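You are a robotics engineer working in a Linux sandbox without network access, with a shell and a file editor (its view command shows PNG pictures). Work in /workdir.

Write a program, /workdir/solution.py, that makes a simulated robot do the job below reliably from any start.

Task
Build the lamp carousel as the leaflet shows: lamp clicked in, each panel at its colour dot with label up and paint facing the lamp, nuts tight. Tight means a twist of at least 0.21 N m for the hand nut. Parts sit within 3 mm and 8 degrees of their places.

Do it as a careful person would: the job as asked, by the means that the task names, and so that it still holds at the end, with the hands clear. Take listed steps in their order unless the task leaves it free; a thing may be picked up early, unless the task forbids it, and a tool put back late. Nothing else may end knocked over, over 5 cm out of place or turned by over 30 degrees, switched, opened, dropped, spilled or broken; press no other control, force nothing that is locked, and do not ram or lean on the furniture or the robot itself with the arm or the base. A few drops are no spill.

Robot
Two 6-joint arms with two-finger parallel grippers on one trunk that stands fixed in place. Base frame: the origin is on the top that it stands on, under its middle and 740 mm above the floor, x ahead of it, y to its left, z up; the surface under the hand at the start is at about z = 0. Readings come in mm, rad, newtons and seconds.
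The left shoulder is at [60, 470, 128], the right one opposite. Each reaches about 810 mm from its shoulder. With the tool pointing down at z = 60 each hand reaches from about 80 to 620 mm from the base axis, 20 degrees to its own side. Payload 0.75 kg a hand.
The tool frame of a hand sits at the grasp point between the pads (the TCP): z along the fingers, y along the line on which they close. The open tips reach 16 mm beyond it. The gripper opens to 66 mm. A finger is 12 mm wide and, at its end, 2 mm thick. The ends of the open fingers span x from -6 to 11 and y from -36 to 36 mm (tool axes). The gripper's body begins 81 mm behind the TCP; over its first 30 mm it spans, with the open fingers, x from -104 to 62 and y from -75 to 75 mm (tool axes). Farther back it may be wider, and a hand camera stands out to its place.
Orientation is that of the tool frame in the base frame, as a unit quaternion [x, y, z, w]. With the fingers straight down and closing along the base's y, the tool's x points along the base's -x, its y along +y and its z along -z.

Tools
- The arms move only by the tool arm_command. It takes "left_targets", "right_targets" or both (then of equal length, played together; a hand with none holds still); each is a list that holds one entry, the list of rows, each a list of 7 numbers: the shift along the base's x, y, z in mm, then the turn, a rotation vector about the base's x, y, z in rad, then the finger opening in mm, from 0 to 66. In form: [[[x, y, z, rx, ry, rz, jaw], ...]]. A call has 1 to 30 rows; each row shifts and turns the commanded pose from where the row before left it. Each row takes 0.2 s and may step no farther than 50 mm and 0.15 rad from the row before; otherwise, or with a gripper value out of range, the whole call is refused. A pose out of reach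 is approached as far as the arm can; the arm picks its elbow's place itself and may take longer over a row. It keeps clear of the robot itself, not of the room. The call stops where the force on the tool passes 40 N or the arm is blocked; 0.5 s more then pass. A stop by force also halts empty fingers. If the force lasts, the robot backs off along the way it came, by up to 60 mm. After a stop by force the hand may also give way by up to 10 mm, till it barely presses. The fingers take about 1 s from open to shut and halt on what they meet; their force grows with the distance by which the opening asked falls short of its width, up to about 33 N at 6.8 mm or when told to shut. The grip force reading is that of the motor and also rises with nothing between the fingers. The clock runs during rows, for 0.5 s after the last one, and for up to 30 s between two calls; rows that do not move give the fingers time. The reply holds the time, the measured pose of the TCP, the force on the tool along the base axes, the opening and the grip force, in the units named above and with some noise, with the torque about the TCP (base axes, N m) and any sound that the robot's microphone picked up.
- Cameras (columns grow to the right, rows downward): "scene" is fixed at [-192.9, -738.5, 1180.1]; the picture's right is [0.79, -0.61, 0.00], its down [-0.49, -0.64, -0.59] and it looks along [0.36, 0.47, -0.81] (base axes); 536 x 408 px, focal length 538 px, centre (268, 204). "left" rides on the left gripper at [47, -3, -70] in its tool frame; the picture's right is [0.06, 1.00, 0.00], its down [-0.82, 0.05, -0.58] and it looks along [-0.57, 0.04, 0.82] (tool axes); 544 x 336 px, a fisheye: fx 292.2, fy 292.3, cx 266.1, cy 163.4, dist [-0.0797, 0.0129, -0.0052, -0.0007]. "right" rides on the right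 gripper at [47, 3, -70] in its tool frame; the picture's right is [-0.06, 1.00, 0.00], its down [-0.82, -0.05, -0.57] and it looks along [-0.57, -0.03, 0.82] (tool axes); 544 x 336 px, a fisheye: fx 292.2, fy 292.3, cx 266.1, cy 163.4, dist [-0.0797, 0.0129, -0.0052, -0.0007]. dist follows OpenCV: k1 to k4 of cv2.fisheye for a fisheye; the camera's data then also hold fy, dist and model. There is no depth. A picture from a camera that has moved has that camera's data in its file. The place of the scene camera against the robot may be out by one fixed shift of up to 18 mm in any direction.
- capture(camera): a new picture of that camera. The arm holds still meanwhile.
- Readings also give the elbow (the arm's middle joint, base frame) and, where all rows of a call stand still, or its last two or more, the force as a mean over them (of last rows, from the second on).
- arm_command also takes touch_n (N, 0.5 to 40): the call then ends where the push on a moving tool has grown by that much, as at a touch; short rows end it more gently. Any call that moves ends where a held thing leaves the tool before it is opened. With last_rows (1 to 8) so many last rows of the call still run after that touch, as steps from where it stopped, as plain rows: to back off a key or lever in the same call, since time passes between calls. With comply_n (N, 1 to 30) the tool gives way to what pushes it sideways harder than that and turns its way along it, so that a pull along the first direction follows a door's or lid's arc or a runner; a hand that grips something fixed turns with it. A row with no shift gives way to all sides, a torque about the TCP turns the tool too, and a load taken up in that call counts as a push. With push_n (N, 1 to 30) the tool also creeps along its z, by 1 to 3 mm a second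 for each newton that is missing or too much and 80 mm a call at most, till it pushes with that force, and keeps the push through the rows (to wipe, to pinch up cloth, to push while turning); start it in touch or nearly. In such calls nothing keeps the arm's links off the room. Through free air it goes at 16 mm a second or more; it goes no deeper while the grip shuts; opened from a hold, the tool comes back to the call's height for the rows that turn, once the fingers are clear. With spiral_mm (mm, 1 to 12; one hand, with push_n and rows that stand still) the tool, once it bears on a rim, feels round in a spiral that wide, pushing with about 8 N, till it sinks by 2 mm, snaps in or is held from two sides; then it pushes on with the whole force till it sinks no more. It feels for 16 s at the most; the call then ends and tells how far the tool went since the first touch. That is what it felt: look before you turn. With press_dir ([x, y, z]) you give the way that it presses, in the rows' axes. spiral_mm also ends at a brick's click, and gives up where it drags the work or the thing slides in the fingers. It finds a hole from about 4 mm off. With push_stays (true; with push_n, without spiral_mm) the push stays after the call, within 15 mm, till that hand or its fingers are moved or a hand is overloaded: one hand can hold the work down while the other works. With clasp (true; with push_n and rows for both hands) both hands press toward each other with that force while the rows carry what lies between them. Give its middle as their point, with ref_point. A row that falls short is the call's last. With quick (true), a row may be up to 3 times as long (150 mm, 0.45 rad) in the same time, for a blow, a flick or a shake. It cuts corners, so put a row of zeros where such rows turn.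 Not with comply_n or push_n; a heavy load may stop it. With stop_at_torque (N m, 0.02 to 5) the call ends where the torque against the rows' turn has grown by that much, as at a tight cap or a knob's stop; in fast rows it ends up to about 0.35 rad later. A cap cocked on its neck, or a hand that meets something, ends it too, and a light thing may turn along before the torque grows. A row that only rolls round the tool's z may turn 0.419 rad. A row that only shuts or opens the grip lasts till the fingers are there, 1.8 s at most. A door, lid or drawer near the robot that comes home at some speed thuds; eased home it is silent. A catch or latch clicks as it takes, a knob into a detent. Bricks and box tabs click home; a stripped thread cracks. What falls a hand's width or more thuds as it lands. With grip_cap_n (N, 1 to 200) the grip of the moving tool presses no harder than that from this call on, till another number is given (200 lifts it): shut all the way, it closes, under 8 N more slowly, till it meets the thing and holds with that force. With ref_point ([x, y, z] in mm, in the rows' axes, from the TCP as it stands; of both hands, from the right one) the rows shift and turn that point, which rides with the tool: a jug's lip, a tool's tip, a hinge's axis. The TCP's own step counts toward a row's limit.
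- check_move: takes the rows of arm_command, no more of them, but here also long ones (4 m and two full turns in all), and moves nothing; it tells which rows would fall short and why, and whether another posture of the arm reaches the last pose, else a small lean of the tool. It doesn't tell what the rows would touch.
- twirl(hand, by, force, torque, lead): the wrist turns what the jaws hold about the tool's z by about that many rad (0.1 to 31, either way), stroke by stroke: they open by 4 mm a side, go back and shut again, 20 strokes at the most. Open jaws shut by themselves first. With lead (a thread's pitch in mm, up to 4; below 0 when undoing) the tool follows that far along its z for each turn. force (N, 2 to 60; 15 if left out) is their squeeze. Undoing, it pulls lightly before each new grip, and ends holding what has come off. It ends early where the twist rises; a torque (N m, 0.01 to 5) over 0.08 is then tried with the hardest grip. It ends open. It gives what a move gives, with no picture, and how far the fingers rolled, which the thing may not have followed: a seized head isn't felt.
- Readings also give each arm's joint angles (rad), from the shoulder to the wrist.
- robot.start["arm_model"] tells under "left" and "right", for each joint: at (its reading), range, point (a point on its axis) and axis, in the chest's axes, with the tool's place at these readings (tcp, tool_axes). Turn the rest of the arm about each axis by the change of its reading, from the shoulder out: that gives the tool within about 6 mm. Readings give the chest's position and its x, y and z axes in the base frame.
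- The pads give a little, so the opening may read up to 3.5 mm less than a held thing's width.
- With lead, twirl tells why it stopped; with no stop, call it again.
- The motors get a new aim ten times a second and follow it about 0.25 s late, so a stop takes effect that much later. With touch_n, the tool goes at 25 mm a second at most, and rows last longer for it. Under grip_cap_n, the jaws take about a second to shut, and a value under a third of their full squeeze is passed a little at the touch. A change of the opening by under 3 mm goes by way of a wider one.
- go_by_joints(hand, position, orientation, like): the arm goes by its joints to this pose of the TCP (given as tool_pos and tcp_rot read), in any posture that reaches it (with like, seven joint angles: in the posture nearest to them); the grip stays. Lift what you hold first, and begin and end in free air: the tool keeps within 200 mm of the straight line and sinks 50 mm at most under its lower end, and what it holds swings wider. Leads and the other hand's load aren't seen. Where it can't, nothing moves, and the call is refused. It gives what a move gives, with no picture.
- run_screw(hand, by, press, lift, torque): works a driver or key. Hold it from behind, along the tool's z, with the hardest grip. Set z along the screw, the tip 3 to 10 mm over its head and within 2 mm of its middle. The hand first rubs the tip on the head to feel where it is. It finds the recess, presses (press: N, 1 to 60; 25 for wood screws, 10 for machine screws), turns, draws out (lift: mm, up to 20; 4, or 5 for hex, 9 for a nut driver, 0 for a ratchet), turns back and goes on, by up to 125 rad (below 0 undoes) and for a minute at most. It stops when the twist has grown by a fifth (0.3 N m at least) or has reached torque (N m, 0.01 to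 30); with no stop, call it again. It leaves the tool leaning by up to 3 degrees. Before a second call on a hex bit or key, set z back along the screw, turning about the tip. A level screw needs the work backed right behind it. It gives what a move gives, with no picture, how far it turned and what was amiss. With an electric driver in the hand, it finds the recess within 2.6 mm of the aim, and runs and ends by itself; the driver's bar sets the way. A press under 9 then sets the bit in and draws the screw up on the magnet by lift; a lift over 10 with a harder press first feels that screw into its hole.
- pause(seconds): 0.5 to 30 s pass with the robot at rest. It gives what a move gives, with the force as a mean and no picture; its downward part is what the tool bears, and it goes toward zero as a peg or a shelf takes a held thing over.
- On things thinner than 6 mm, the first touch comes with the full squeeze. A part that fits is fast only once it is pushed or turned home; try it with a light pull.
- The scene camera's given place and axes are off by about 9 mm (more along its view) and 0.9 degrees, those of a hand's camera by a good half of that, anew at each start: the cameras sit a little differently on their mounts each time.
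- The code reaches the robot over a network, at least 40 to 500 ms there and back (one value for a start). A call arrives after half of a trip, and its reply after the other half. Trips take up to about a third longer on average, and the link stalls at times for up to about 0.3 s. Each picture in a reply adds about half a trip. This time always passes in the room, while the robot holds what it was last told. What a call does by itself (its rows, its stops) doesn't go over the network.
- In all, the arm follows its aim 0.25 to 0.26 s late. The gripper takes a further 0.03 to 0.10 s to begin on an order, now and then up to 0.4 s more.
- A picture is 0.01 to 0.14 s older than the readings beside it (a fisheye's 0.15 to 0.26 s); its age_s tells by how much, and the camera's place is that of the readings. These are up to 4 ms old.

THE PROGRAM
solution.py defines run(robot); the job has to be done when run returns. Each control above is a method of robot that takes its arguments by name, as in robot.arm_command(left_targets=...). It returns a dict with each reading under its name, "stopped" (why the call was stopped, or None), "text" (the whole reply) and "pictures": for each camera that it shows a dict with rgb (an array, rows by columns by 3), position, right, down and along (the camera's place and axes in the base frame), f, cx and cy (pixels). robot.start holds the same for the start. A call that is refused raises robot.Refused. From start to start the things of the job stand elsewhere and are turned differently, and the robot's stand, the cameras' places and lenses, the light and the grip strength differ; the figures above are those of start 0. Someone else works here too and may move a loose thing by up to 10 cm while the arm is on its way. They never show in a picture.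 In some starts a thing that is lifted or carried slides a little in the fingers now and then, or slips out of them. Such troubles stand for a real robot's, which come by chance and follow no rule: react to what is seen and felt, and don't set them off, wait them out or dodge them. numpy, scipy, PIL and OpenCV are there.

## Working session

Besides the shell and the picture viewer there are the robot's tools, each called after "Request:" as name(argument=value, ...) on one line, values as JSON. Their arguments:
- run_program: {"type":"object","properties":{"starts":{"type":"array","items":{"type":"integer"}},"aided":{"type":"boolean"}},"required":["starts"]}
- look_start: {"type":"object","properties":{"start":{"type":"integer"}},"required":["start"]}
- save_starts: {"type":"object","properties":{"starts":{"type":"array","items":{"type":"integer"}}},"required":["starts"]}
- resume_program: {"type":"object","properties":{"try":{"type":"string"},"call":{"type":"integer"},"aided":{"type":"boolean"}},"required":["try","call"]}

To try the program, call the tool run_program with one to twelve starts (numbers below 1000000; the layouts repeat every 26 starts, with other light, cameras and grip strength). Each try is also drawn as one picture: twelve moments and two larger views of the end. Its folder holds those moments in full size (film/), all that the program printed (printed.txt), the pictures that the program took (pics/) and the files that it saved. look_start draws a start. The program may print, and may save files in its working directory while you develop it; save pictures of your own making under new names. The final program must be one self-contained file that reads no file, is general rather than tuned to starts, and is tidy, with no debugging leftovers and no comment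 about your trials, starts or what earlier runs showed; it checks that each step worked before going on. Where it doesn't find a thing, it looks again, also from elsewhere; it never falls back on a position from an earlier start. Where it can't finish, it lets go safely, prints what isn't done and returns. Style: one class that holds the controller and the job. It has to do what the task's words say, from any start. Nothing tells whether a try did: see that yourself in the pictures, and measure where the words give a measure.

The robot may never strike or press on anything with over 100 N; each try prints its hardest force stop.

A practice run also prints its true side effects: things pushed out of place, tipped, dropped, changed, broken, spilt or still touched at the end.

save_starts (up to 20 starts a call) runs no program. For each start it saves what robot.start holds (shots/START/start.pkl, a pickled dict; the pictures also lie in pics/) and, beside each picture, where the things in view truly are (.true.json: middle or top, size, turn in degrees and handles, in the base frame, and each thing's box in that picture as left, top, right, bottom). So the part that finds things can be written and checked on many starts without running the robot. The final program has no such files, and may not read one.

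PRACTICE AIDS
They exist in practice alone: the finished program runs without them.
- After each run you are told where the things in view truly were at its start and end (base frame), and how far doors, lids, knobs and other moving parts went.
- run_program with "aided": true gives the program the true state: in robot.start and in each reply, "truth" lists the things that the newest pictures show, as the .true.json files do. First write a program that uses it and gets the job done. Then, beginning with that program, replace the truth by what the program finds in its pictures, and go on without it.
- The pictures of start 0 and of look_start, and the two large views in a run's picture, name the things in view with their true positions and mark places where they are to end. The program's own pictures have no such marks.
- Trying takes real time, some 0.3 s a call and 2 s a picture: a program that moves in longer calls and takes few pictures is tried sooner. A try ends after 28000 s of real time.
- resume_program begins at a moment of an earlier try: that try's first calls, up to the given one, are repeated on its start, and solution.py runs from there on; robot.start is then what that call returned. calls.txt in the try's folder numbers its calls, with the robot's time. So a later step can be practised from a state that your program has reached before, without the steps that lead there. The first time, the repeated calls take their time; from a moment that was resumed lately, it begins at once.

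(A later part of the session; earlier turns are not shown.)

```bash
cd /workdir; cat src/g_fallen.py
```

```text
    # ------------------------------------------------------------ finding a part that has fallen

    def traces(self, shot, thing):
        """For each pixel: whether it shows the part's tint or paint, the grain there, and how far the view is free."""
        camera, tints, own = self.camera_of(shot), tints_of(shot.rgb), TINT_OF[thing.kind]
        rows, columns = np.indices(shot.free.shape)[:, 1::3, 1::3]
        points = apply(camera, pixel_rays(shot.lens, np.c_[columns.ravel(), rows.ravel()]))

        def depth(tints_that_count):
            skip = [each for each in self.things if TINT_OF[each.kind] not in tints_that_count]
            holders = copies(self.base.local @ list(SLOTS.values()), HOLDER) * ("black" in tints_that_count)
            found = sight(camera[:3, 3], points, ROBOT_SOLIDS + holders + self.solids((thing, shot.arm, *skip), cameras=True), 2)
            return cv2.resize(np.minimum(found, 1e4).reshape(rows.shape), shot.free.shape[::-1], interpolation=cv2.INTER_NEAREST)

        explained = np.dstack([depth((own, "motley")), depth(("red", "amber", "blue", "motley"))]) < 1e4
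        likeness_of_both = np.dstack([likeness(tints, own), paint_likeness(tints, thing.name)])
        grain = sum(gradient(plane, 1.0) ** 2 for plane in cv2.split(shot.rgb))
        grain = cv2.GaussianBlur(np.dstack([grain.real, grain.imag]) / (abs(grain) + 1)[..., None], (0, 0), 1.5)
        signs = np.dstack([np.minimum(2 * likeness_of_both - 1, np.where(explained, 0.05, 1)), grain])
        return np.dstack([signs * shot.free[..., None], depth(TINT_OF.values())]).astype(np.float32)

    def likely_poses(self, shots, thing, place):
        """The few poses near a place in which a part best explains what the pictures show and nothing else accounts for."""
        views, flat = [(shot.lens, self.camera_of(shot), self.traces(shot, thing)) for shot in shots], thing.kind == "panel"
        others, middle = ROBOT_SOLIDS + self.solids((thing, self.left, self.right), cameras=True), shift(0, 0, MIDDLE[thing.kind])
        skin, normals, halo = surface_points(placed(inverse(middle), SOLIDS[thing.kind]), self.rng)
        probes, cuts = np.vstack([skin, halo, PANEL_BORDER if flat else skin[::2]]), np.cumsum([len(skin), len(halo)])
        painted, mirror = flat & (normals[:, 0] < -0.5) & (skin[:, 2] < 40), flat & (normals[:, 0] > 0.5)

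        def signs(points):
            for lens, camera, maps in views:
                local = apply(inverse(camera), points).astype(np.float32)
                pixels = project(lens, local)
                found = sample(maps, pixels)
                yield camera[:3, 3], pixels, found[..., :4] * (length(local) < found[..., 4] + 6)[..., None]

        def score(frames):
            points, outward, total = apply(frames, probes), normals @ np.swapaxes(frames[:, :3, :3], 1, 2), 0
            for eye, pixels, found in signs(points):
                way, (on, around, border) = unit(eye - frames[:, :3, 3]), np.split(found, cuts, 1)
                front = np.maximum(outward @ way[:, :, None], 0)[..., 0]
                # The back of a panel is a mirror, and only pale where it shows the ceiling.
                trust = np.where(mirror, np.clip(0.15 + 2 * front * outward[..., 2] - way[:, 2:], 0.05, 0.5), 1)
                spill = np.maximum(around[..., :1 + flat].max(2), 0).mean(1, keepdims=True)
                total += 4 * (front * (np.where(painted, 1.5 * on[..., 1], on[..., 0]) * trust - 0.6 * spill)).mean(1)
                if flat:
                    along = unit(np.roll(pixels[:, cuts[1]:], -1, 1) - pixels[:, cuts[1]:]) @ (1, -1j)
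                    total -= 2 * (border[..., 2:] @ (1, 1j) * along ** 2).real.mean(1)
            afloat, far = abs(clearance(points[:, cuts[1]:], 0, others, 12) - 2), length(frames[:, :2, 3] - place[:2])
            return total / len(views) - 0.04 * np.maximum(afloat - 3, 0) - 0.003 * np.clip(far - 90, 0, 100)

        spots = place * (1, 1, 0) + self.rng.uniform(-1, 1, (300, 300, 3)) ** (1, 1, 2) * (240, 240, 140)
        promise = np.maximum(1 + sum(found[..., 0] + flat * (found[..., 1] + (found[..., 1] != 0)) for _, _, found in signs(spots)), 0.05)
        promise = (promise ** 2 * np.exp(-(length((spots - place)[..., :2]) / 150) ** 2)).ravel()
        turns = Rotation.random(4000, self.rng).as_matrix()
        turns[::2] = (spin(2, self.rng.uniform(-np.pi, np.pi, 2000)) @ spin(1, self.rng.integers(4, size=2000) * np.pi / 2))[:, :3, :3]
        frames = pose(turns, self.rng.choice(spots.reshape(-1, 3), 4000, p=promise / promise.sum())) @ pose(place=-0.8 * self.rng.choice(skin, 4000))
        frames[:, 2, 3] -= np.minimum(apply(frames, skin)[..., 2].min(1), 0)
        return [frame @ inverse(middle) for frame in climb(score, frames, skin, self.rng)]

    def views_of(self, thing, point, count, near, far):
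        """Pictures of a point from different sides."""
        shots, ways, solids = [], [], self.solids((thing, self.left, self.right), cameras=True)

        def liking(eye):
            way = unit(eye - point)
            return min([0.7, *(length(way - other) for other in ways)]) + 0.8 * way[2] - hidden(eye, point[None], solids)[0]

        for _ in range(count):
            shots.append(self.look_at(point, near, far, liking))
            ways.append(unit(self.camera_of(shots[-1])[:3, 3] - point))
            for each in self.things:
                if each.kind in ("base", "panel rack", "lamp rack"):
                    self.see(shots[-1], each)
        return shots

    def best_fit(self, shots, thing, start):
        """Lays a part's edges on some pictures without changing what is believed. Returns the share that fits, and the pose."""
        believed = self.things + [self.left.camera, self.right.camera]
        before = self.cov.copy(), thing.parent, [each.local for each in believed], [arm.errors.copy() for arm in self.arms.values()]
        self.assume(thing, None, start, np.zeros(6))
        self.loosen(thing, tumbled(thing.kind, 4, 0.05))
        self.confirm(shots, thing)
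        matches = [found for shot in self.review(shots) if (found := self.match(shot, thing))]
        frame, share = thing.local, sum(found.fits.sum() for found in matches) / (20 + sum(len(found.fits) + 5 for found in matches))
        self.cov, thing.parent = before[:2]
        for each, local in zip(believed, before[2]):
            each.local = local
        for arm, errors in zip(self.arms.values(), before[3]):
            arm.errors = errors
        self.note("fit", round(share, 2), apply(frame, MIDDLE[thing.kind] * Z).round(), round(tilt(frame) / DEG), "gap", self.gaps_under(thing, frame).round(1))
        return share, frame

    def ranked_fits(self, shots, thing, starts):
        """The poses that a part's edges lead to from these, the best first. It can't be where a like part is."""
        middle, fits = MIDDLE[thing.kind] * Z, [self.best_fit(shots, thing, start) for start in starts]
        others = [apply(self.frame(each), middle) for each in self.things if each.kind == thing.kind and each is not thing]
        return [frame for share, frame in sorted(fits, key=lambda fit: -fit[0])
                if share > 0.45 and all(length(apply(frame, middle) - other) > 12 for other in others)]

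    def hunt(self, shots, thing, place):
        """Looks round a place for a part that may lie in any way. Tells whether it was found."""
        shots[:0] = self.views_of(thing, place * (1, 1, 0) + 30 * Z, 4, 280, 380)
        parent, local, middle = thing.parent, thing.local, MIDDLE[thing.kind] * Z
        for frame in self.ranked_fits(shots, thing, [self.frame(thing), *self.likely_poses(shots, thing, place)]):
            self.assume(thing, None, frame, np.zeros(6))
            self.loosen(thing, tumbled(thing.kind, 3, 0.04))
            if not self.confirm(shots, thing):
                continue
            close = self.views_of(thing, apply(thing.local, middle), 3, 150, 230)
            if thing.kind in SQUAT:
                starts = [thing.local, *pose(place=apply(thing.local, middle)) @ ATTITUDES @ pose(place=-middle)]
                self.assume(thing, None, [*self.ranked_fits(close, thing, starts), thing.local][0], np.zeros(6))
            self.loosen(thing, tumbled(thing.kind, 2, 0.03))
            if not self.confirm(close, thing):
                continue
            ends = np.outer((0, 2), middle)
            if parent and (length(apply(thing.local, ends) - apply(self.frame(parent) @ local, ends)) < (3, 7)).all():
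                self.attach(thing, parent)
            else:
                self.accept_fallen(close, thing)
            return True
        self.assume(thing, parent, local, (1, 1, 1, 0.01, 0.01, 0.01))
        return False

    def accept_fallen(self, shots, thing):
        """Settles which way round a fallen part lies, that it doesn't reach into the table, and how far it has to be lifted."""
        self.tell_ends(shots, thing)
        self.loosen(thing, tumbled(thing.kind, 1, 0.01))
        self.confirm(shots, thing)
        skin, up = surface_points(SOLIDS[thing.kind], self.rng, 600)[0], thing.local[2, :3]
        lowest = skin[(skin @ up).argmin()]
        height, slopes = apply(thing.local, lowest)[2], np.r_[up, np.cross(lowest, up)]
        if height < 3:
            self.constrain(thing, None, slopes * (0.5 - height) / (slopes @ slopes), slopes, 0.7)
        gaps = self.gaps_under(thing, shift(0, 0, np.arange(30, 150, 10)) @ thing.local)
        thing.seat = seat_on(None, thing.local, 30 + 10 * np.argmax(gaps > 4), slack=8)
        self.note("FALLEN", thing.name, apply(thing.local, MIDDLE[thing.kind] * Z).round(1), "z axis", thing.local[:3, 2], "x axis", thing.local[:3, 0], "low", round(height, 1), "gate", thing.seat.gates)
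        self.real(thing)

    def gaps_under(self, thing, frames):
        """How far a part at these poses would be from the table and the other things."""
        points = surface_points(SOLIDS[thing.kind], self.rng, 300)[0]
        return clearance(apply(frames, points), 0.6, self.solids((thing, self.left, self.right)))

    def turn_over(self, thing, flip):
        slopes, thing.local = adjoint(inverse(flip)), thing.local @ flip
        self.cov[thing.index] = slopes @ self.cov[thing.index]
        self.cov[:, thing.index] = self.cov[:, thing.index] @ slopes.T

    def tell_face(self, shots, panel):
        """Turns a panel so that its paint is where the pictures show it. Tells whether they do."""
        flips, scores = flips_about(MIDDLE["panel"]), []
        for frame in self.frame(panel) @ np.vstack([flips, flips @ spin(2, np.pi)]):
            facing_it = [shot for shot in shots if unit(apply(inverse(frame), self.camera_of(shot)[:3, 3]) - 60 * Z)[0] < -0.25]
            tints = self.tints_at(facing_it, apply(frame, lattice([-1.5], (-16, -8, 8, 16), (9, 35, 85, 111))), -0.5)
            rows = paint_likeness(tints.T, panel.name).reshape(4, 4).mean(0)
            scores.append(min(rows[0], rows[1:3].max()) - rows[3])
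        self.note("face", panel.name, np.array(scores))
        self.turn_over(panel, flips[np.argmax(scores) % 2] @ spin(2, np.argmax(scores) // 2 * np.pi))
        return max(scores) > 0.4

    def tell_ends(self, shots, thing, margin=0.0):
        """Turns a part end for end if its outline, or how it rests, fits better so by the margin. Tells whether that could be seen."""
        if thing.kind == "panel" and not self.tell_face(shots, thing):
            return False
        flips = flips_about(PAINT_TOP / 2 if thing.kind == "panel" else MIDDLE[thing.kind])
        frames, scores = self.frame(thing) @ flips, np.array([margin, 0])
        for k in range(2):
            matches = [found for shot in self.review(shots) if (found := self.match(shot, thing, tumbled(thing.kind, 1, 0.01)))]
            scores[k] += sum((found.fits - 0.5).sum() for found in matches) / 100
            if thing.kind == "panel":
                tints = self.tints_at(shots, apply(frames[k], lattice([-1.5], range(-20, 21, 5), (104, 110, 116))), -0.5)
                scores[k] += np.mean((likeness(tints.T, "pale") - 0.5 * likeness(tints.T, "mat")) * (tints[:, 0] != 0))
            self.turn_over(thing, flips[1])
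        self.note("ends by edges", scores, "gaps", self.gaps_under(thing, frames))
        if thing.kind in SQUAT:
            scores -= 0.04 * abs(self.gaps_under(thing, frames))
        self.turn_over(thing, flips[np.argmax(frames[:, 2, 2] if thing.kind in EITHER_WAY_UP else scores)])
        return True

    # ------------------------------------------------------------ setting a fallen part right

    def rescue(self, thing, seat):
        """The best grip of any kind on a part as it lies. It should leave the top free for a hand that reaches the seat."""
        moves, solids = [], self.solids((thing, self.left, self.right))
        for arm, hold in product(self.arms.values(), any_holds(thing.kind)):
            tools = self.frame(thing) @ hold.grips
            lever = apply(hold.grips, PINCH)[:, 2] - MIDDLE[thing.kind]
            merit = self.merit(arm, tools @ shift(0, 0, -thing.seat.slack), thing.seat.gates[0], min(hold.opening, hold.width + 12), solids)
            merit *= tools[:, 2, 2] ** 2 * np.exp(-(lever / 60) ** 2) * np.where(lever > 10, 0.4, 1)
            merit *= 1 if self.seat_merit(self.other(arm), thing, seat).max() > 0 else 0.4
            moves.append(Record(merit=merit.max(), arm=arm, hold=hold, grip=hold.grips[merit.argmax()], seat=None))
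        return max(moves, key=lambda move: move.merit)

    def check_paint(self, arm):
        """Holds up a panel that had fallen, and has the other hand look where its paint and its label are."""
        thing, side = arm.held, np.sign(SHOULDER[arm.name][1])
        tools = shift(290, side * 60, 300) @ pointing(-side * self.rng.uniform(0.5, 2, 200), self.rng.uniform(0, 1.3, 200)) @ spin(2, self.rng.uniform(-3, 3, 200))
        for attempt in range(4):
            backs = (tools @ thing.local)[:, :3, 0] * (1 if attempt < 2 else -1)
            merit = self.merit(arm, tools, 0, arm.opening, self.solids((thing, self.left, self.right)))
            self.park(self.other(arm))
            self.travel(arm, tools[np.argmax(np.maximum(merit, 0) * np.maximum(backs @ (0.3, side, -0.3), 0))])
            self.check_load(arm, self.snap(arm))
            middle, face = apply(self.frame(thing), 60 * Z), self.frame(thing)[:3, 0] * (-1 if attempt < 2 else 1)
            shot = self.look_at(middle, 220, 330, lambda eye: unit(eye - middle) @ face + self.rng.uniform(0, 0.1))
            self.see(shot, thing, 0.5, tumbled("panel", 4, 0.05))
            if self.tell_ends([shot], thing, 0.5):
                self.move.grip, self.move.seat = inverse(thing.local), None
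                return
        raise RuntimeError(f"the paint of the {thing.name} doesn't show")

    def hand_over(self, giver, seats):
        """Has the other hand take a part by a grip that serves one of the seats, or else by one that frees its top."""
        thing, taker, usual = giver.held, self.other(giver), HOLDS[giver.held.kind]
        if thing.kind in EITHER_WAY_UP and thing.kind != "ring" and apply(inverse(thing.local), PINCH)[2] > MIDDLE[thing.kind]:
            self.turn_over(thing, flips_about(MIDDLE[thing.kind])[1])
        worth = np.max([self.seat_merit(taker, thing, seat).max(0) * (0.4 if k else 1) for k, seat in enumerate(seats)], 0)
        offers = [(usual, turn @ grip, value) for turn in usual.turns for grip, value in zip(usual.grips, worth) if value > 0]
        offers += [(hold, grip, 1e-3 if hold.width == usual.width else 3e-4) for hold in any_holds(thing.kind)
                   for grip in hold.grips if apply(grip, PINCH)[2] < MIDDLE[thing.kind] + 5]
        holds, options, worth = (np.array(column) for column in zip(*offers))
        gaps = hand_gaps(thing.local @ options, usual.opening, hand_solids(giver.opening) + finger_solids(giver.opening))
        worth *= np.clip((gaps - 3) / 12, 0, 1) * self.rng.uniform(0.7, 1, len(worth))
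        best = np.argsort(-worth)[:min(60, np.count_nonzero(worth))]
        if not len(best):
            raise RuntimeError(f"the other hand has no room to take the {thing.name}")
        holds, options, worth = holds[best], options[best], worth[best]

        def liking(tools):
            """The taking hand's camera sees best with the table behind the part."""
            return worth * (1.1 - (tools @ taker.camera.local)[..., 2, 2]) ** 2

        x, y, z, yaw, lean, roll = self.rng.uniform((220, -70, 260, 0.3, 0, -3), (400, 70, 380, 2.6, 1.6, 3), (600, 6)).T
        stands = shift(x, y, z) @ pointing(-np.sign(SHOULDER[giver.name][1]) * yaw, lean) @ spin(2, roll)
        solids = self.solids((thing, self.left, self.right))
        ease = self.merit(giver, stands, 0, giver.opening, solids)
        stands, ease = stands[np.argsort(-ease)[:150]], -np.sort(-ease)[:150]
        tools = (stands @ thing.local)[:, None] @ options
        promise = ease * (self.merit(taker, tools, 0, usual.opening, []) * liking(tools)).max(1)
        self.park(taker)
        for stand in stands[np.argsort(-promise)[:4]]:
            if self.travel(giver, stand, optional=True):
                self.check_load(giver, self.snap(giver))
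                tools = self.frame(thing) @ options
                merit = self.merit(taker, tools, 0, usual.opening, self.solids((thing, taker))) * liking(tools)
                self.note("HANDOVER", np.sort(promise)[-1].round(3), merit.max().round(3), "usual" if holds[merit.argmax()] is usual else "free", "giver", stand[:3, 2], "taker", tools[merit.argmax(), :3, 2])
                if merit.max() > 0:
                    move = Record(arm=taker, hold=holds[merit.argmax()], grip=options[merit.argmax()], seat=None)
                    self.approach(thing, move)
                    self.shut_on(taker, thing, move.hold.force)
                    self.set_jaw(giver, giver.hold.opening)
                    giver.held, self.move = None, move
                    self.grasped(taker, thing)
                    self.slide(giver, -HOVER * self.frame(giver)[:3, 2], PINCH)
                    self.check_load(taker, self.snap(taker))
                    self.park(giver)
                    return
        raise RuntimeError(f"the hands can't pass the {thing.name}")

    def lay_down(self, arm):
        """Lowers whatever a hand holds, in any grip, until it is on a free spot of the table, and lets go."""
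        thing, yaws = arm.held, np.arange(8) * np.pi / 4
        depth = max(16, apply(thing.local, surface_points(SOLIDS[thing.kind], self.rng, 300)[0])[:, 2].max())
        tools = np.vstack([spot.local @ shift(0, 0, depth + 30) @ pointing(yaws, 0) for spot in self.free_spots(thing)])
        merit = self.merit(arm, tools, 0, 66, self.solids((thing, arm))) * self.gaps_under(thing, shift(0, 0, -10) @ tools @ thing.local).clip(0)
        self.travel(arm, tools[merit.argmax()])
        self.slide(arm, -30 * Z, PINCH, 6, False)
        self.set_jaw(arm, arm.hold.opening)
        self.lose(arm)
        self.slide(arm, 35 * Z, PINCH)

    def lose(self, arm):
        """A part has left a hand. Until it is found, the best guess is that it is back where it came from."""
        thing, arm.held = arm.held, None
        self.fell_at = apply(self.frame(thing), MIDDLE[thing.kind] * Z)
        self.assume(thing, thing.seat.parent, thing.seat.local, (1, 1, 1, 0.01, 0.01, 0.01))
```

```bash
cd /workdir; cat tmp/lean2.py; cat tmp/lean.py | head -60; cat tools/dry.py; cat tools/st.py; cat tools/ed.py
```

```text
import sys; sys.path.insert(0,'/workdir/tools'); sys.path.insert(0,'/workdir/tmp')
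from lean import *
def scores(b,s,t):
    out=[]; slot=t.seat.local; n=0
    for k in (-1,0,1):
        b.assume(t,b.base,slot@shift(-0.5*k,0,0)@spin(1,k*4.2*DEG),(0.4,0.6,0.3,0.003,0.003,0.008))
        f=b.match(s,t)
        if f is None: return None
        hi=f.edges[:,2]/120
        out.append(((f.fits-0.5)*hi).sum()-0.2*f.surprise)
    return np.array(out)
res={}
for s in map(int,sys.argv[1:]):
    run=f'025_start{s}'; ns=sorted(int(f[-8:-4]) for f in glob.glob(f'/workdir/runs/{run}/st/*.pkl'))
    for n in ns:
        if n<190: continue
        st,name,pc=pic(run,n)
        P=[t for t in st['things'] if t.kind=='panel' and t.parent is st['base'] and np.allclose(t.seat.local,SLOTS[t.name.split()[0]])]
        if not P: continue
        b,sh=load(run,n)
        if not b.see(sh,b.base,0.45): continue
        for t in b.things:
            if t.kind=='panel' and t.parent is b.base and np.allclose(t.seat.local,SLOTS[t.name.split()[0]]):
                keep=t.local; sc=scores(b,sh,t); t.local=keep
                if sc is not None: res.setdefault((s,t.name.split()[0]),[]).append((n,sc,b.relative(sh.arm.camera,t)[:3,3],any(x.kind=='ring' and x.parent is b.base for x in b.things)))
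    pickle.dump({k:v for k,v in res.items() if k[0]==s},open(f'/workdir/tmp/lean_{s}.pkl','wb'))
    for k,v in res.items():
        if k[0]==s:
            print(k,END[s].get(k[1]),''.join(('|' if r and not v[i-1][3] else '')+('<0>'[sc.argmax()] if np.sort(sc)[-1]-np.sort(sc)[-2]>4 else '.') for i,(n,sc,_,r) in enumerate(v)),flush=True)
import sys; sys.path.insert(0,'/workdir/tools')
from drops import *
END={117:dict(red=4,yellow=0,blue=0,orange=4,green=0,purple=0),118:dict(red=4,yellow=0,blue=0,orange=0,green=0,purple=0),119:dict(red=0,yellow=0,orange=0,green=4,purple=4),120:dict.fromkeys(HUES,0),121:dict.fromkeys(HUES,0),122:dict(red=0,yellow=0,blue=-4,orange=0,green=0,purple=0),123:dict(red=-4,yellow=0,orange=4,green=4,purple=0),124:dict(red=0,blue=0,orange=0,green=0,purple=0),125:dict(red=4,yellow=4,blue=-4,orange=0,green=4,purple=0),126:dict(red=4,yellow=0,blue=0,orange=0,green=0),127:dict(red=0,yellow=4,blue=0,orange=4,green=0,purple=0),128:dict(red=0,yellow=0,blue=0,orange=0,green=-4,purple=0)}
def vec(l): return np.array(re.findall(r'\[([-\d. e]+)\]',l[l.index(']')+1:])[0].split(),float)
if __name__=='__main__':
  rows=[]
  for s in END:
    run=f'025_start{s}'; L={e[0]:e for e in log(run)}; last={}
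    for l in open(f'/workdir/runs/{run}/dev.txt'):
        m=re.match(r'\[(\d+) \S+ \S+\] (\S+) (.*)',l)
        if not m: continue
        n=int(m[1])
        if m[2]=='===': cur=Record(name=m[3].split()[0],arm=m[3].split()[2],panel='panel' in m[3],lean=l.split('lean')[1].split()[0],down=None)
        if m[2]=='down?': cur.down=vec(l); cur.nd=n
        if m[2]=='left' and cur.panel: cur.left=vec(l); last[cur.name]=cur
    for name,c in last.items():
        k=[i for i in range(c.nd+1,c.nd+4) if L[i][1]=='arm_command'][0]; kb=max(i for i in L if i<k and L[i][1]=='arm_command')
        T0,T1,T2=(Builder.tool_reading(L[i][3],c.arm) for i in (kb,k,k+1))
        b,_=load(run,c.nd); t=b.arms[c.arm].held; ax=b.frame(t)[:3,0]
        mv=(apply(T1,PINCH)-apply(T0,PINCH)); mv2=apply(T2,PINCH)-apply(T1,PINCH)
        F0,F1=(np.array(L[i][3][c.arm+'_contact_force']) for i in (kb,k))
        rows.append((END[s].get(name,9),s,name,c.lean,round(c.down[0],1),round(c.down[0]+108*c.down[4]*DEG,1),round(mv@ax,1),round(mv[2],1),round(mv2@ax,1),round((F0-F1)@ax,1),round((F0-F1)[2],1),c.left[4]))
  print('end start name lean foot top | moved at opening: across, up | retreat across | force across, up | seen')
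  for r in sorted(rows,key=lambda r:r[5]): print(*r)
# dry.py layouts... : the whole job against an ideal kinematic stand-in, to catch code errors and planning dead ends
import sys; sys.path.insert(0,'/workdir/tools')
from layouts import *
class Mock:
    Refused=KeyError
    def __init__(s,st):
        s.start=st; s.cmd={k:Builder.tool_reading(st,k) for k in SHOULDER}; s.q={k:solve_joints(k,s.cmd[k])[0] for k in SHOULDER}; s.w={k:66. for k in SHOULDER}; s.frozen=False; s.width=0; s.t=0; s.twist=0.06
    def reply(s):
        r={'stopped':None,'text':'','time_s':s.t,'heard':'snap'}
        for k in SHOULDER:
            T=chain(k,s.q[k])[-1]; r.update({k+'_tool_pos':T[:3,3].tolist(),k+'_tcp_rot':Rotation.from_matrix(T[:3,:3]).as_quat().tolist(),k+'_width':s.w[k],k+'_gripper_force':0,k+'_contact_force':[0,0,0],k+'_torque':[0,0,s.twist]})
        return r
    def arm_command(s,**kw):
        for k in SHOULDER:
            rows=kw.get(k+'_targets',[[]])[0]; assert len(rows)<=30
            for row in rows:
                assert length(np.array(row[:3]))<=50 and length(np.array(row[3:6]))<=0.15,row
                s.cmd[k]=pose(Rotation.from_rotvec(row[3:6]).as_matrix()@s.cmd[k][:3,:3],s.cmd[k][:3,3]+row[:3]); a,m=solve_joints(k,s.cmd[k]); s.t+=0.2
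                if m<0.8 or (a<JOINT_LOW-0.02).any() or (a>JOINT_HIGH+0.02).any(): s.bad.append((k,a.round(2).tolist(),round(m,1)))
                sag,fr=trailing(k,a)
                if not s.frozen: s.q[k]=np.clip(s.q[k],a-sag-fr,a-sag+fr)
                s.w[k]=row[6] if row[6]>0 else s.width
        s.t+=0.7; return s.reply()
    def go_by_joints(s,hand,position,orientation): return s.reply()
    def capture(s,camera): s.t+=0.4; return {}
class Dry(Dev):
    def snap(s,arm): s.robot.capture(camera=arm.name); return Record(arm=arm)
    def see(s,shot,thing,*a,**k):
        s.correct(thing,shot.arm.camera,np.zeros(6),np.diag(np.repeat([0.6,0.006],3)**-2.)); return True
    def shut_on(s,arm,thing,force): s.robot.r.width=arm.hold.width-0.5; Dev.shut_on(s,arm,thing,force)
    def slide(s,arm,way,*a,**k):
        s.robot.r.frozen=sys._getframe(1).f_code.co_name=='bites'; Dev.slide(s,arm,way,*a,**k); s.robot.r.frozen=False
    def turn_nut(s,arm,nut,angle): s.robot.r.twist=0.06+np.clip(0.6*(nut.turned+angle-38),0,0.28); return Dev.turn_nut(s,arm,nut,angle)
    def survey(s): pass
    def real(s,t): pass
    def note(s,*a):
        if a[0]=='===': s.story.append(f'{a[1][:3]}:{a[2][0].upper()}{a[6]}({a[4]:.2f})'.replace('(0.','(.'))
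        if a[0]=='MISHAP': s.story.append(f'!!{a[1]}'); raise LookupError(traceback.format_exc() if s.loud else 'mishap')
        if a[0]=='travel' and a[-1]: s.story.append('~')
        if s.loud: Dev.note(s,*a)
    def watch(s,*a):
        r=Dev.watch(s,*a)
        if not r: s.story.append('(no watch)')
        return r
def setup(k,loud=False):
    st,tr=layout(k); m=Mock(st); m.bad=[]; b=Dry(m); b.story=[]; b.loud=loud; b.from_truth(tr)
    for arm in b.arms.values():
        s=develop(st['pictures'][arm.name],MAT); s.arm=arm; arm.window=Record(lens=s.lens,free=s.free&~b.finger_mask(s,66))
    b.stand=b.add('ring stand',shift(0,0,-14)@b.ring.local@spin(2,45*DEG),np.zeros(6))
    pts=np.vstack([balls(placed(b.frame(t),SOLIDS[t.kind])) for t in b.things])
    for x in range(380,600,10):
        fr=shift(x,b.base.local[1,3]-75,0)
        if min((distance_to(so,pts[:,:3])-pts[:,3]).min() for so in placed(fr,SOLIDS['leaflet']))>25 and x>b.base.local[0,3]+143: break
    b.add('leaflet',fr,np.zeros(6))
    while len(b.named('nut'))<3:
        p=b.rng.uniform((50,-350,0),(300,-150,0))
        if clearance((p+13*Z)[None,None],0,b.solids(),60)[0]>12.9 and min(distance_to(so,(p+13*Z)[None])[0] for so in b.solids())>45: b.add('nut',pose(place=p),(2,2,.02,1e-4,1e-4,.1)).seat=seat_on(None,pose(place=p),0)
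    return b,m
if __name__=='__main__':
  for k in map(int,[a for a in sys.argv[1:] if a.isdigit()]):
    t0=time.process_time(); b,m=setup(k,'v' in sys.argv); Dev.quiet=not b.loud
    for arm in b.arms.values(): b.park(arm)
    b.work(); print(k,f'cpu{time.process_time()-t0:.0f} calls {b.robot.n} t{m.t:.0f}',' '.join(b.story),'BAD',len(m.bad),m.bad[:2],flush=True)
import os; os.environ['OMP_NUM_THREADS']='1'
from rect import *
from mont import mont
Dev.files=False
def load(run,n,see=()):
    st,name,pic=pickle.load(open(f'/workdir/runs/{run}/st/{n:04d}.pkl','rb'))
    b=Dev.__new__(Dev); b.__dict__.update(st); b.out=None; b.shot=None; b.robot=Record(n=n,t=0)
    s=b.prepare(b.arms[name],pic)
    for t in see: b.see(s,eval('b.'+t))
    return b,s
def log(run): return pickle.load(open(f'/workdir/runs/{run}/log.pkl','rb'))
A,B,C,D,E_,F,G,XD=['/workdir/src/'+f for f in 'a_geom.py b_vision.py c_parts.py d_core.py e_hands.py f_survey.py g_job.py x_dev.py'.split()]
def sub(path,a,b,n=1):
    s=open(path).read(); assert s.count(a)==n,(path,a,s.count(a)); open(path,'w').write(s.replace(a,b))
def between(path,a,b,new):
    s=open(path).read(); assert s.count(a)==1,(path,a,s.count(a)); i=s.index(a); j=s.index(b,i) if b else len(s); open(path,'w').write(s[:i]+new+s[j:])
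GF='/workdir/src/g_fallen.py'
```

```bash
cd /workdir; cp -r src bak/src_8; for s in 117 118 119 120 121 122 123 124 125 126 127 128; do echo == $s; grep TWISTS runs/025_start$s/dev.txt | cut -c1-200; done; grep -n -B14 -A3 "left the tool" runs/025_start123/dev.txt | grep -v sees | cut -c1-220 | head -80
```

```text
== 117
[663 1383s cpu164] TWISTS [0.   0.02 0.13 0.32 0.28 0.14 0.47] friction 0.073 grip 33.2
[778 1662s cpu184] TWISTS [0.   0.02 0.13 0.36] friction 0.071 grip 32.7
[876 1895s cpu193] TWISTS [ 0.   -0.01  0.05  0.08  0.15  0.27  0.44] friction 0.073 grip 33.0
== 118
[681 1192s cpu161] TWISTS [0.   0.02 0.04 0.15 0.35] friction 0.07 grip 28.2
[778 1400s cpu172] TWISTS [0.   0.03 0.13 0.33 0.43] friction 0.075 grip 28.3
[875 1607s cpu182] TWISTS [0.   0.09 0.26 0.19 0.4 ] friction 0.076 grip 27.8
== 119
[699 1350s cpu165] TWISTS [0.   0.01 0.04 0.1  0.32 0.35] friction 0.071 grip 31.7
[812 1603s cpu180] TWISTS [0.   0.03 0.05 0.11 0.3  0.23 0.29 0.34] friction 0.067 grip 32.0
[913 1834s cpu189] TWISTS [0.   0.01 0.01 0.08 0.25 0.25 0.13 0.51] friction 0.067 grip 31.9
== 120
[735 1580s cpu187] TWISTS [ 0.   -0.01 -0.01  0.04  0.24  0.42] friction 0.076 grip 32.7
[840 1833s cpu199] TWISTS [ 0.   -0.02  0.04  0.07  0.24  0.42] friction 0.076 grip 33.0
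[936 2069s cpu209] TWISTS [0.   0.06 0.17 0.27 0.39] friction 0.077 grip 33.6
== 121
[618 1159s cpu164] TWISTS [0.   0.03 0.16 0.39] friction 0.068 grip 33.2
[823 1582s cpu200] TWISTS [0.  0.4] friction 0.073 grip 32.9
[828 1587s cpu200] TWISTS [0.   0.43] friction 0.073 grip 33.4
[834 1593s cpu201] TWISTS [0.  0.5] friction 0.073 grip 33.4
[929 1802s cpu210] TWISTS [0.   0.1  0.3  0.49] friction 0.078 grip 33.5
== 122
[712 1394s cpu207] TWISTS [0.   0.15 0.29 0.1  0.41] friction 0.073 grip 31.0
[816 1617s cpu218] TWISTS [0.   0.   0.01 0.06 0.24 0.35] friction 0.074 grip 31.3
[913 1836s cpu231] TWISTS [ 0.   -0.03 -0.02  0.07  0.27  0.41] friction 0.076 grip 30.8
== 123
== 124
[667 1264s cpu208] TWISTS [0.   0.03 0.09 0.22 0.34] friction 0.068 grip 33.0
[781 1494s cpu221] TWISTS [ 0.   -0.02  0.    0.15  0.3   0.44] friction 0.074 grip 32.6
[878 1706s cpu232] TWISTS [0.   0.02 0.04 0.16 0.37] friction 0.073 grip 32.9
== 125
[928 1973s cpu198] TWISTS [ 0.   -0.01 -0.02 -0.03 -0.04 -0.05  0.01  0.11  0.28  0.25  0.23  0.06] friction 0.074 grip 27.4
[1036 2245s cpu209] TWISTS [0.   0.01 0.03 0.09 0.26 0.29 0.07 0.34] friction 0.072 grip 28.1
[1148 2538s cpu231] TWISTS [0.   0.03 0.1  0.27 0.17 0.34] friction 0.068 grip 27.8
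== 126
[711 1236s cpu178] TWISTS [ 0.   -0.01 -0.01  0.06  0.23  0.4 ] friction 0.077 grip 29.1
[808 1448s cpu188] TWISTS [0.   0.1  0.26 0.29 0.15 0.44] friction 0.091 grip 28.8
[909 1659s cpu197] TWISTS [0.   0.03 0.19 0.29 0.07 0.47] friction 0.09 grip 29.1
== 127
[667 1262s cpu174] TWISTS [ 0.   -0.02  0.03  0.1   0.26  0.37] friction 0.067 grip 30.4
[765 1478s cpu187] TWISTS [0.   0.07 0.28 0.47] friction 0.079 grip 29.5
[882 1731s cpu205] TWISTS [0.   0.01 0.12 0.27 0.38] friction 0.078 grip 30.2
== 128
[1165 1855s cpu211] TWISTS [0.   0.3  0.38] friction 0.074 grip 32.9
[1264 2076s cpu223] TWISTS [0.   0.07 0.17 0.33 0.54] friction 0.071 grip 33.0
[1363 2294s cpu233] TWISTS [0.   0.06 0.25 0.42] friction 0.073 grip 33.2
1075-[631 1187s cpu188] roll 0.7 T [-0.05, 0.27, 0.13] F [1.2, -1.1, 2.0] w 26.5 lag6 0.015 nut in tool [array([ 0.3,  0.3, 10.7])]
1076-[632 1188s cpu188] jaw l 38.0 -> 38.5 0.1
1077-[633 1190s cpu188] roll -1.54 T [0.02, 0.01, -0.01] F [0.5, -0.7, 0.9] w 38.5 lag6 -0.007 nut in tool [array([ 0.3,  2.3, 11.7])]
1081-[635 1192s cpu189] slide l [ 0.2  2.8 -1.6] miss [-1.  -0.1 -0.9]
1082-[636 1194s cpu189] jaw l 0.0 -> 26.5 20.8
1083-[637 1195s cpu189] roll 0.25 T [0.06, 0.09, 0.28] F [1.0, -4.4, 0.2] w 26.4 lag6 0.017 nut in tool [array([-0.6, -0.2,  9. ])]
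1084-[638 1196s cpu189] roll 0.25 T [0.12, 0.05, 0.36] F [2.2, -2.6, 2.7] w 26.6 lag6 0.018 nut in tool [array([-1.7, -0.3,  8.7])]
1085-[639 1197s cpu189] roll 0.25 T [0.08, 0.01, 0.25] F [-2.4, 2.1, 2.5] w 26.4 lag6 0.02 nut in tool [array([-5.1, -0.2,  8.3])]
1086-[640 1198s cpu189] roll 0.25 T [0.22, 0.12, 0.33] F [-1.4, 1.6, 5.2] w 24.8 lag6 0.017 nut in tool [array([-6.5, -0.3,  8.3])]
1087-[641 1199s cpu189] roll 0.25 T [0.03, 0.19, 0.32] F [-2.7, 5.5, 0.3] w 22.7 lag6 0.021 nut in tool [array([-7. , -1.3,  8.2])]
1088-[642 1200s cpu189] roll 0.25 T [-0.04, -0.04, 0.05] F [-4.5, 8.0, 0.1] w 19.3 lag6 0.013 nut in tool [array([-9.2, -3.1,  8.2])]
1089:[643 1201s cpu189] EVENT (643, None, 'stopped in row 2 (left hand): the held thing left the tool; the commanded pose is now the measured one')
1090:[643 1201s cpu189] MISHAP the left arm stopped: stopped in row 2 (left hand): the held thing left the tool; the commanded pose is now the measured one
1091-[644 1202s cpu189] jaw l 12.1 -> 11.9 0.1
1092-[645 1204s cpu189] slide l [-1.   1.2 35. ] miss [0.1 0.7 4.4]
1093-[647 1209s cpu189] travel l [230. 430. 330.] q [-0.44 -0.52  1.72  0.21  2.    1.2 ] miss [ 0.6  0.3 -0.7] [-0.1 -0.   0.1] 
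--
1292-[703 1351s cpu217] slide l [  0.2   0.2 -22.7] miss [-0.7  1.1  0.9]
1293-[704 1353s cpu217] slide l [  1.4  -1.9 -15.8] miss [-0.8  1.2  1.6]
1294-[705 1354s cpu217] slide l [ 1.1 -1.6 -8.6] miss [0.1 0.2 0.9]
1295-[706 1355s cpu217] jaw l 38.0 -> 38.1 0.1
1296-[707 1357s cpu217] roll -1.03 T [0.0, -0.02, -0.04] F [2.0, -4.5, 1.4] w 38.1 lag6 -0.008 nut in tool [array([0.7, 0. , 9.6])]
1300-[709 1358s cpu218] jaw l 0.0 -> 26.6 21.2
1301-[710 1359s cpu218] roll 0.25 T [0.02, 0.05, 0.32] F [-2.2, 0.4, 0.4] w 27.2 lag6 0.022 nut in tool [array([-2.6, -0.3,  8.8])]
1302-[711 1360s cpu218] roll 0.25 T [0.05, 0.04, 0.35] F [-3.7, 3.8, 0.3] w 26.1 lag6 0.017 nut in tool [array([-6. , -0.2,  8.2])]
1303-[712 1361s cpu218] roll 0.25 T [0.0, 0.08, 0.16] F [-5.2, 7.1, 0.8] w 23.8 lag6 0.011 nut in tool [array([-6.5, -0.3,  8.1])]
1304-[713 1362s cpu218] roll 0.25 T [0.16, 0.09, 0.06] F [-0.4, 1.8, 4.2] w 22.0 lag6 0.008 nut in tool [array([-6.5, -1.3,  7.9])]
1305-[714 1364s cpu218] roll 0.25 T [0.03, 0.06, 0.19] F [-3.4, 6.6, 0.2] w 18.2 lag6 0.011 nut in tool [array([-7.3, -3.7,  7.9])]
1306:[715 1365s cpu218] EVENT (715, None, 'stopped in row 2 (left hand): the held thing left the tool; the commanded pose is now the measured one')
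1307:[715 1365s cpu218] MISHAP the left arm stopped: stopped in row 2 (left hand): the held thing left the tool; the commanded pose is now the measured one
1308-[716 1366s cpu218] jaw l 12.0 -> 12.0 0.2
1309-[717 1367s cpu218] slide l [-1.1  0.7 35. ] miss [ 1.  -0.6  4.4]
1310-[719 1372s cpu218] travel l [230. 430. 330.] q [-0.45 -0.53  1.72  0.22  2.    1.18] miss [-0.  -1.3 -0.5] [-0.3  0.2 -0.2] 
```

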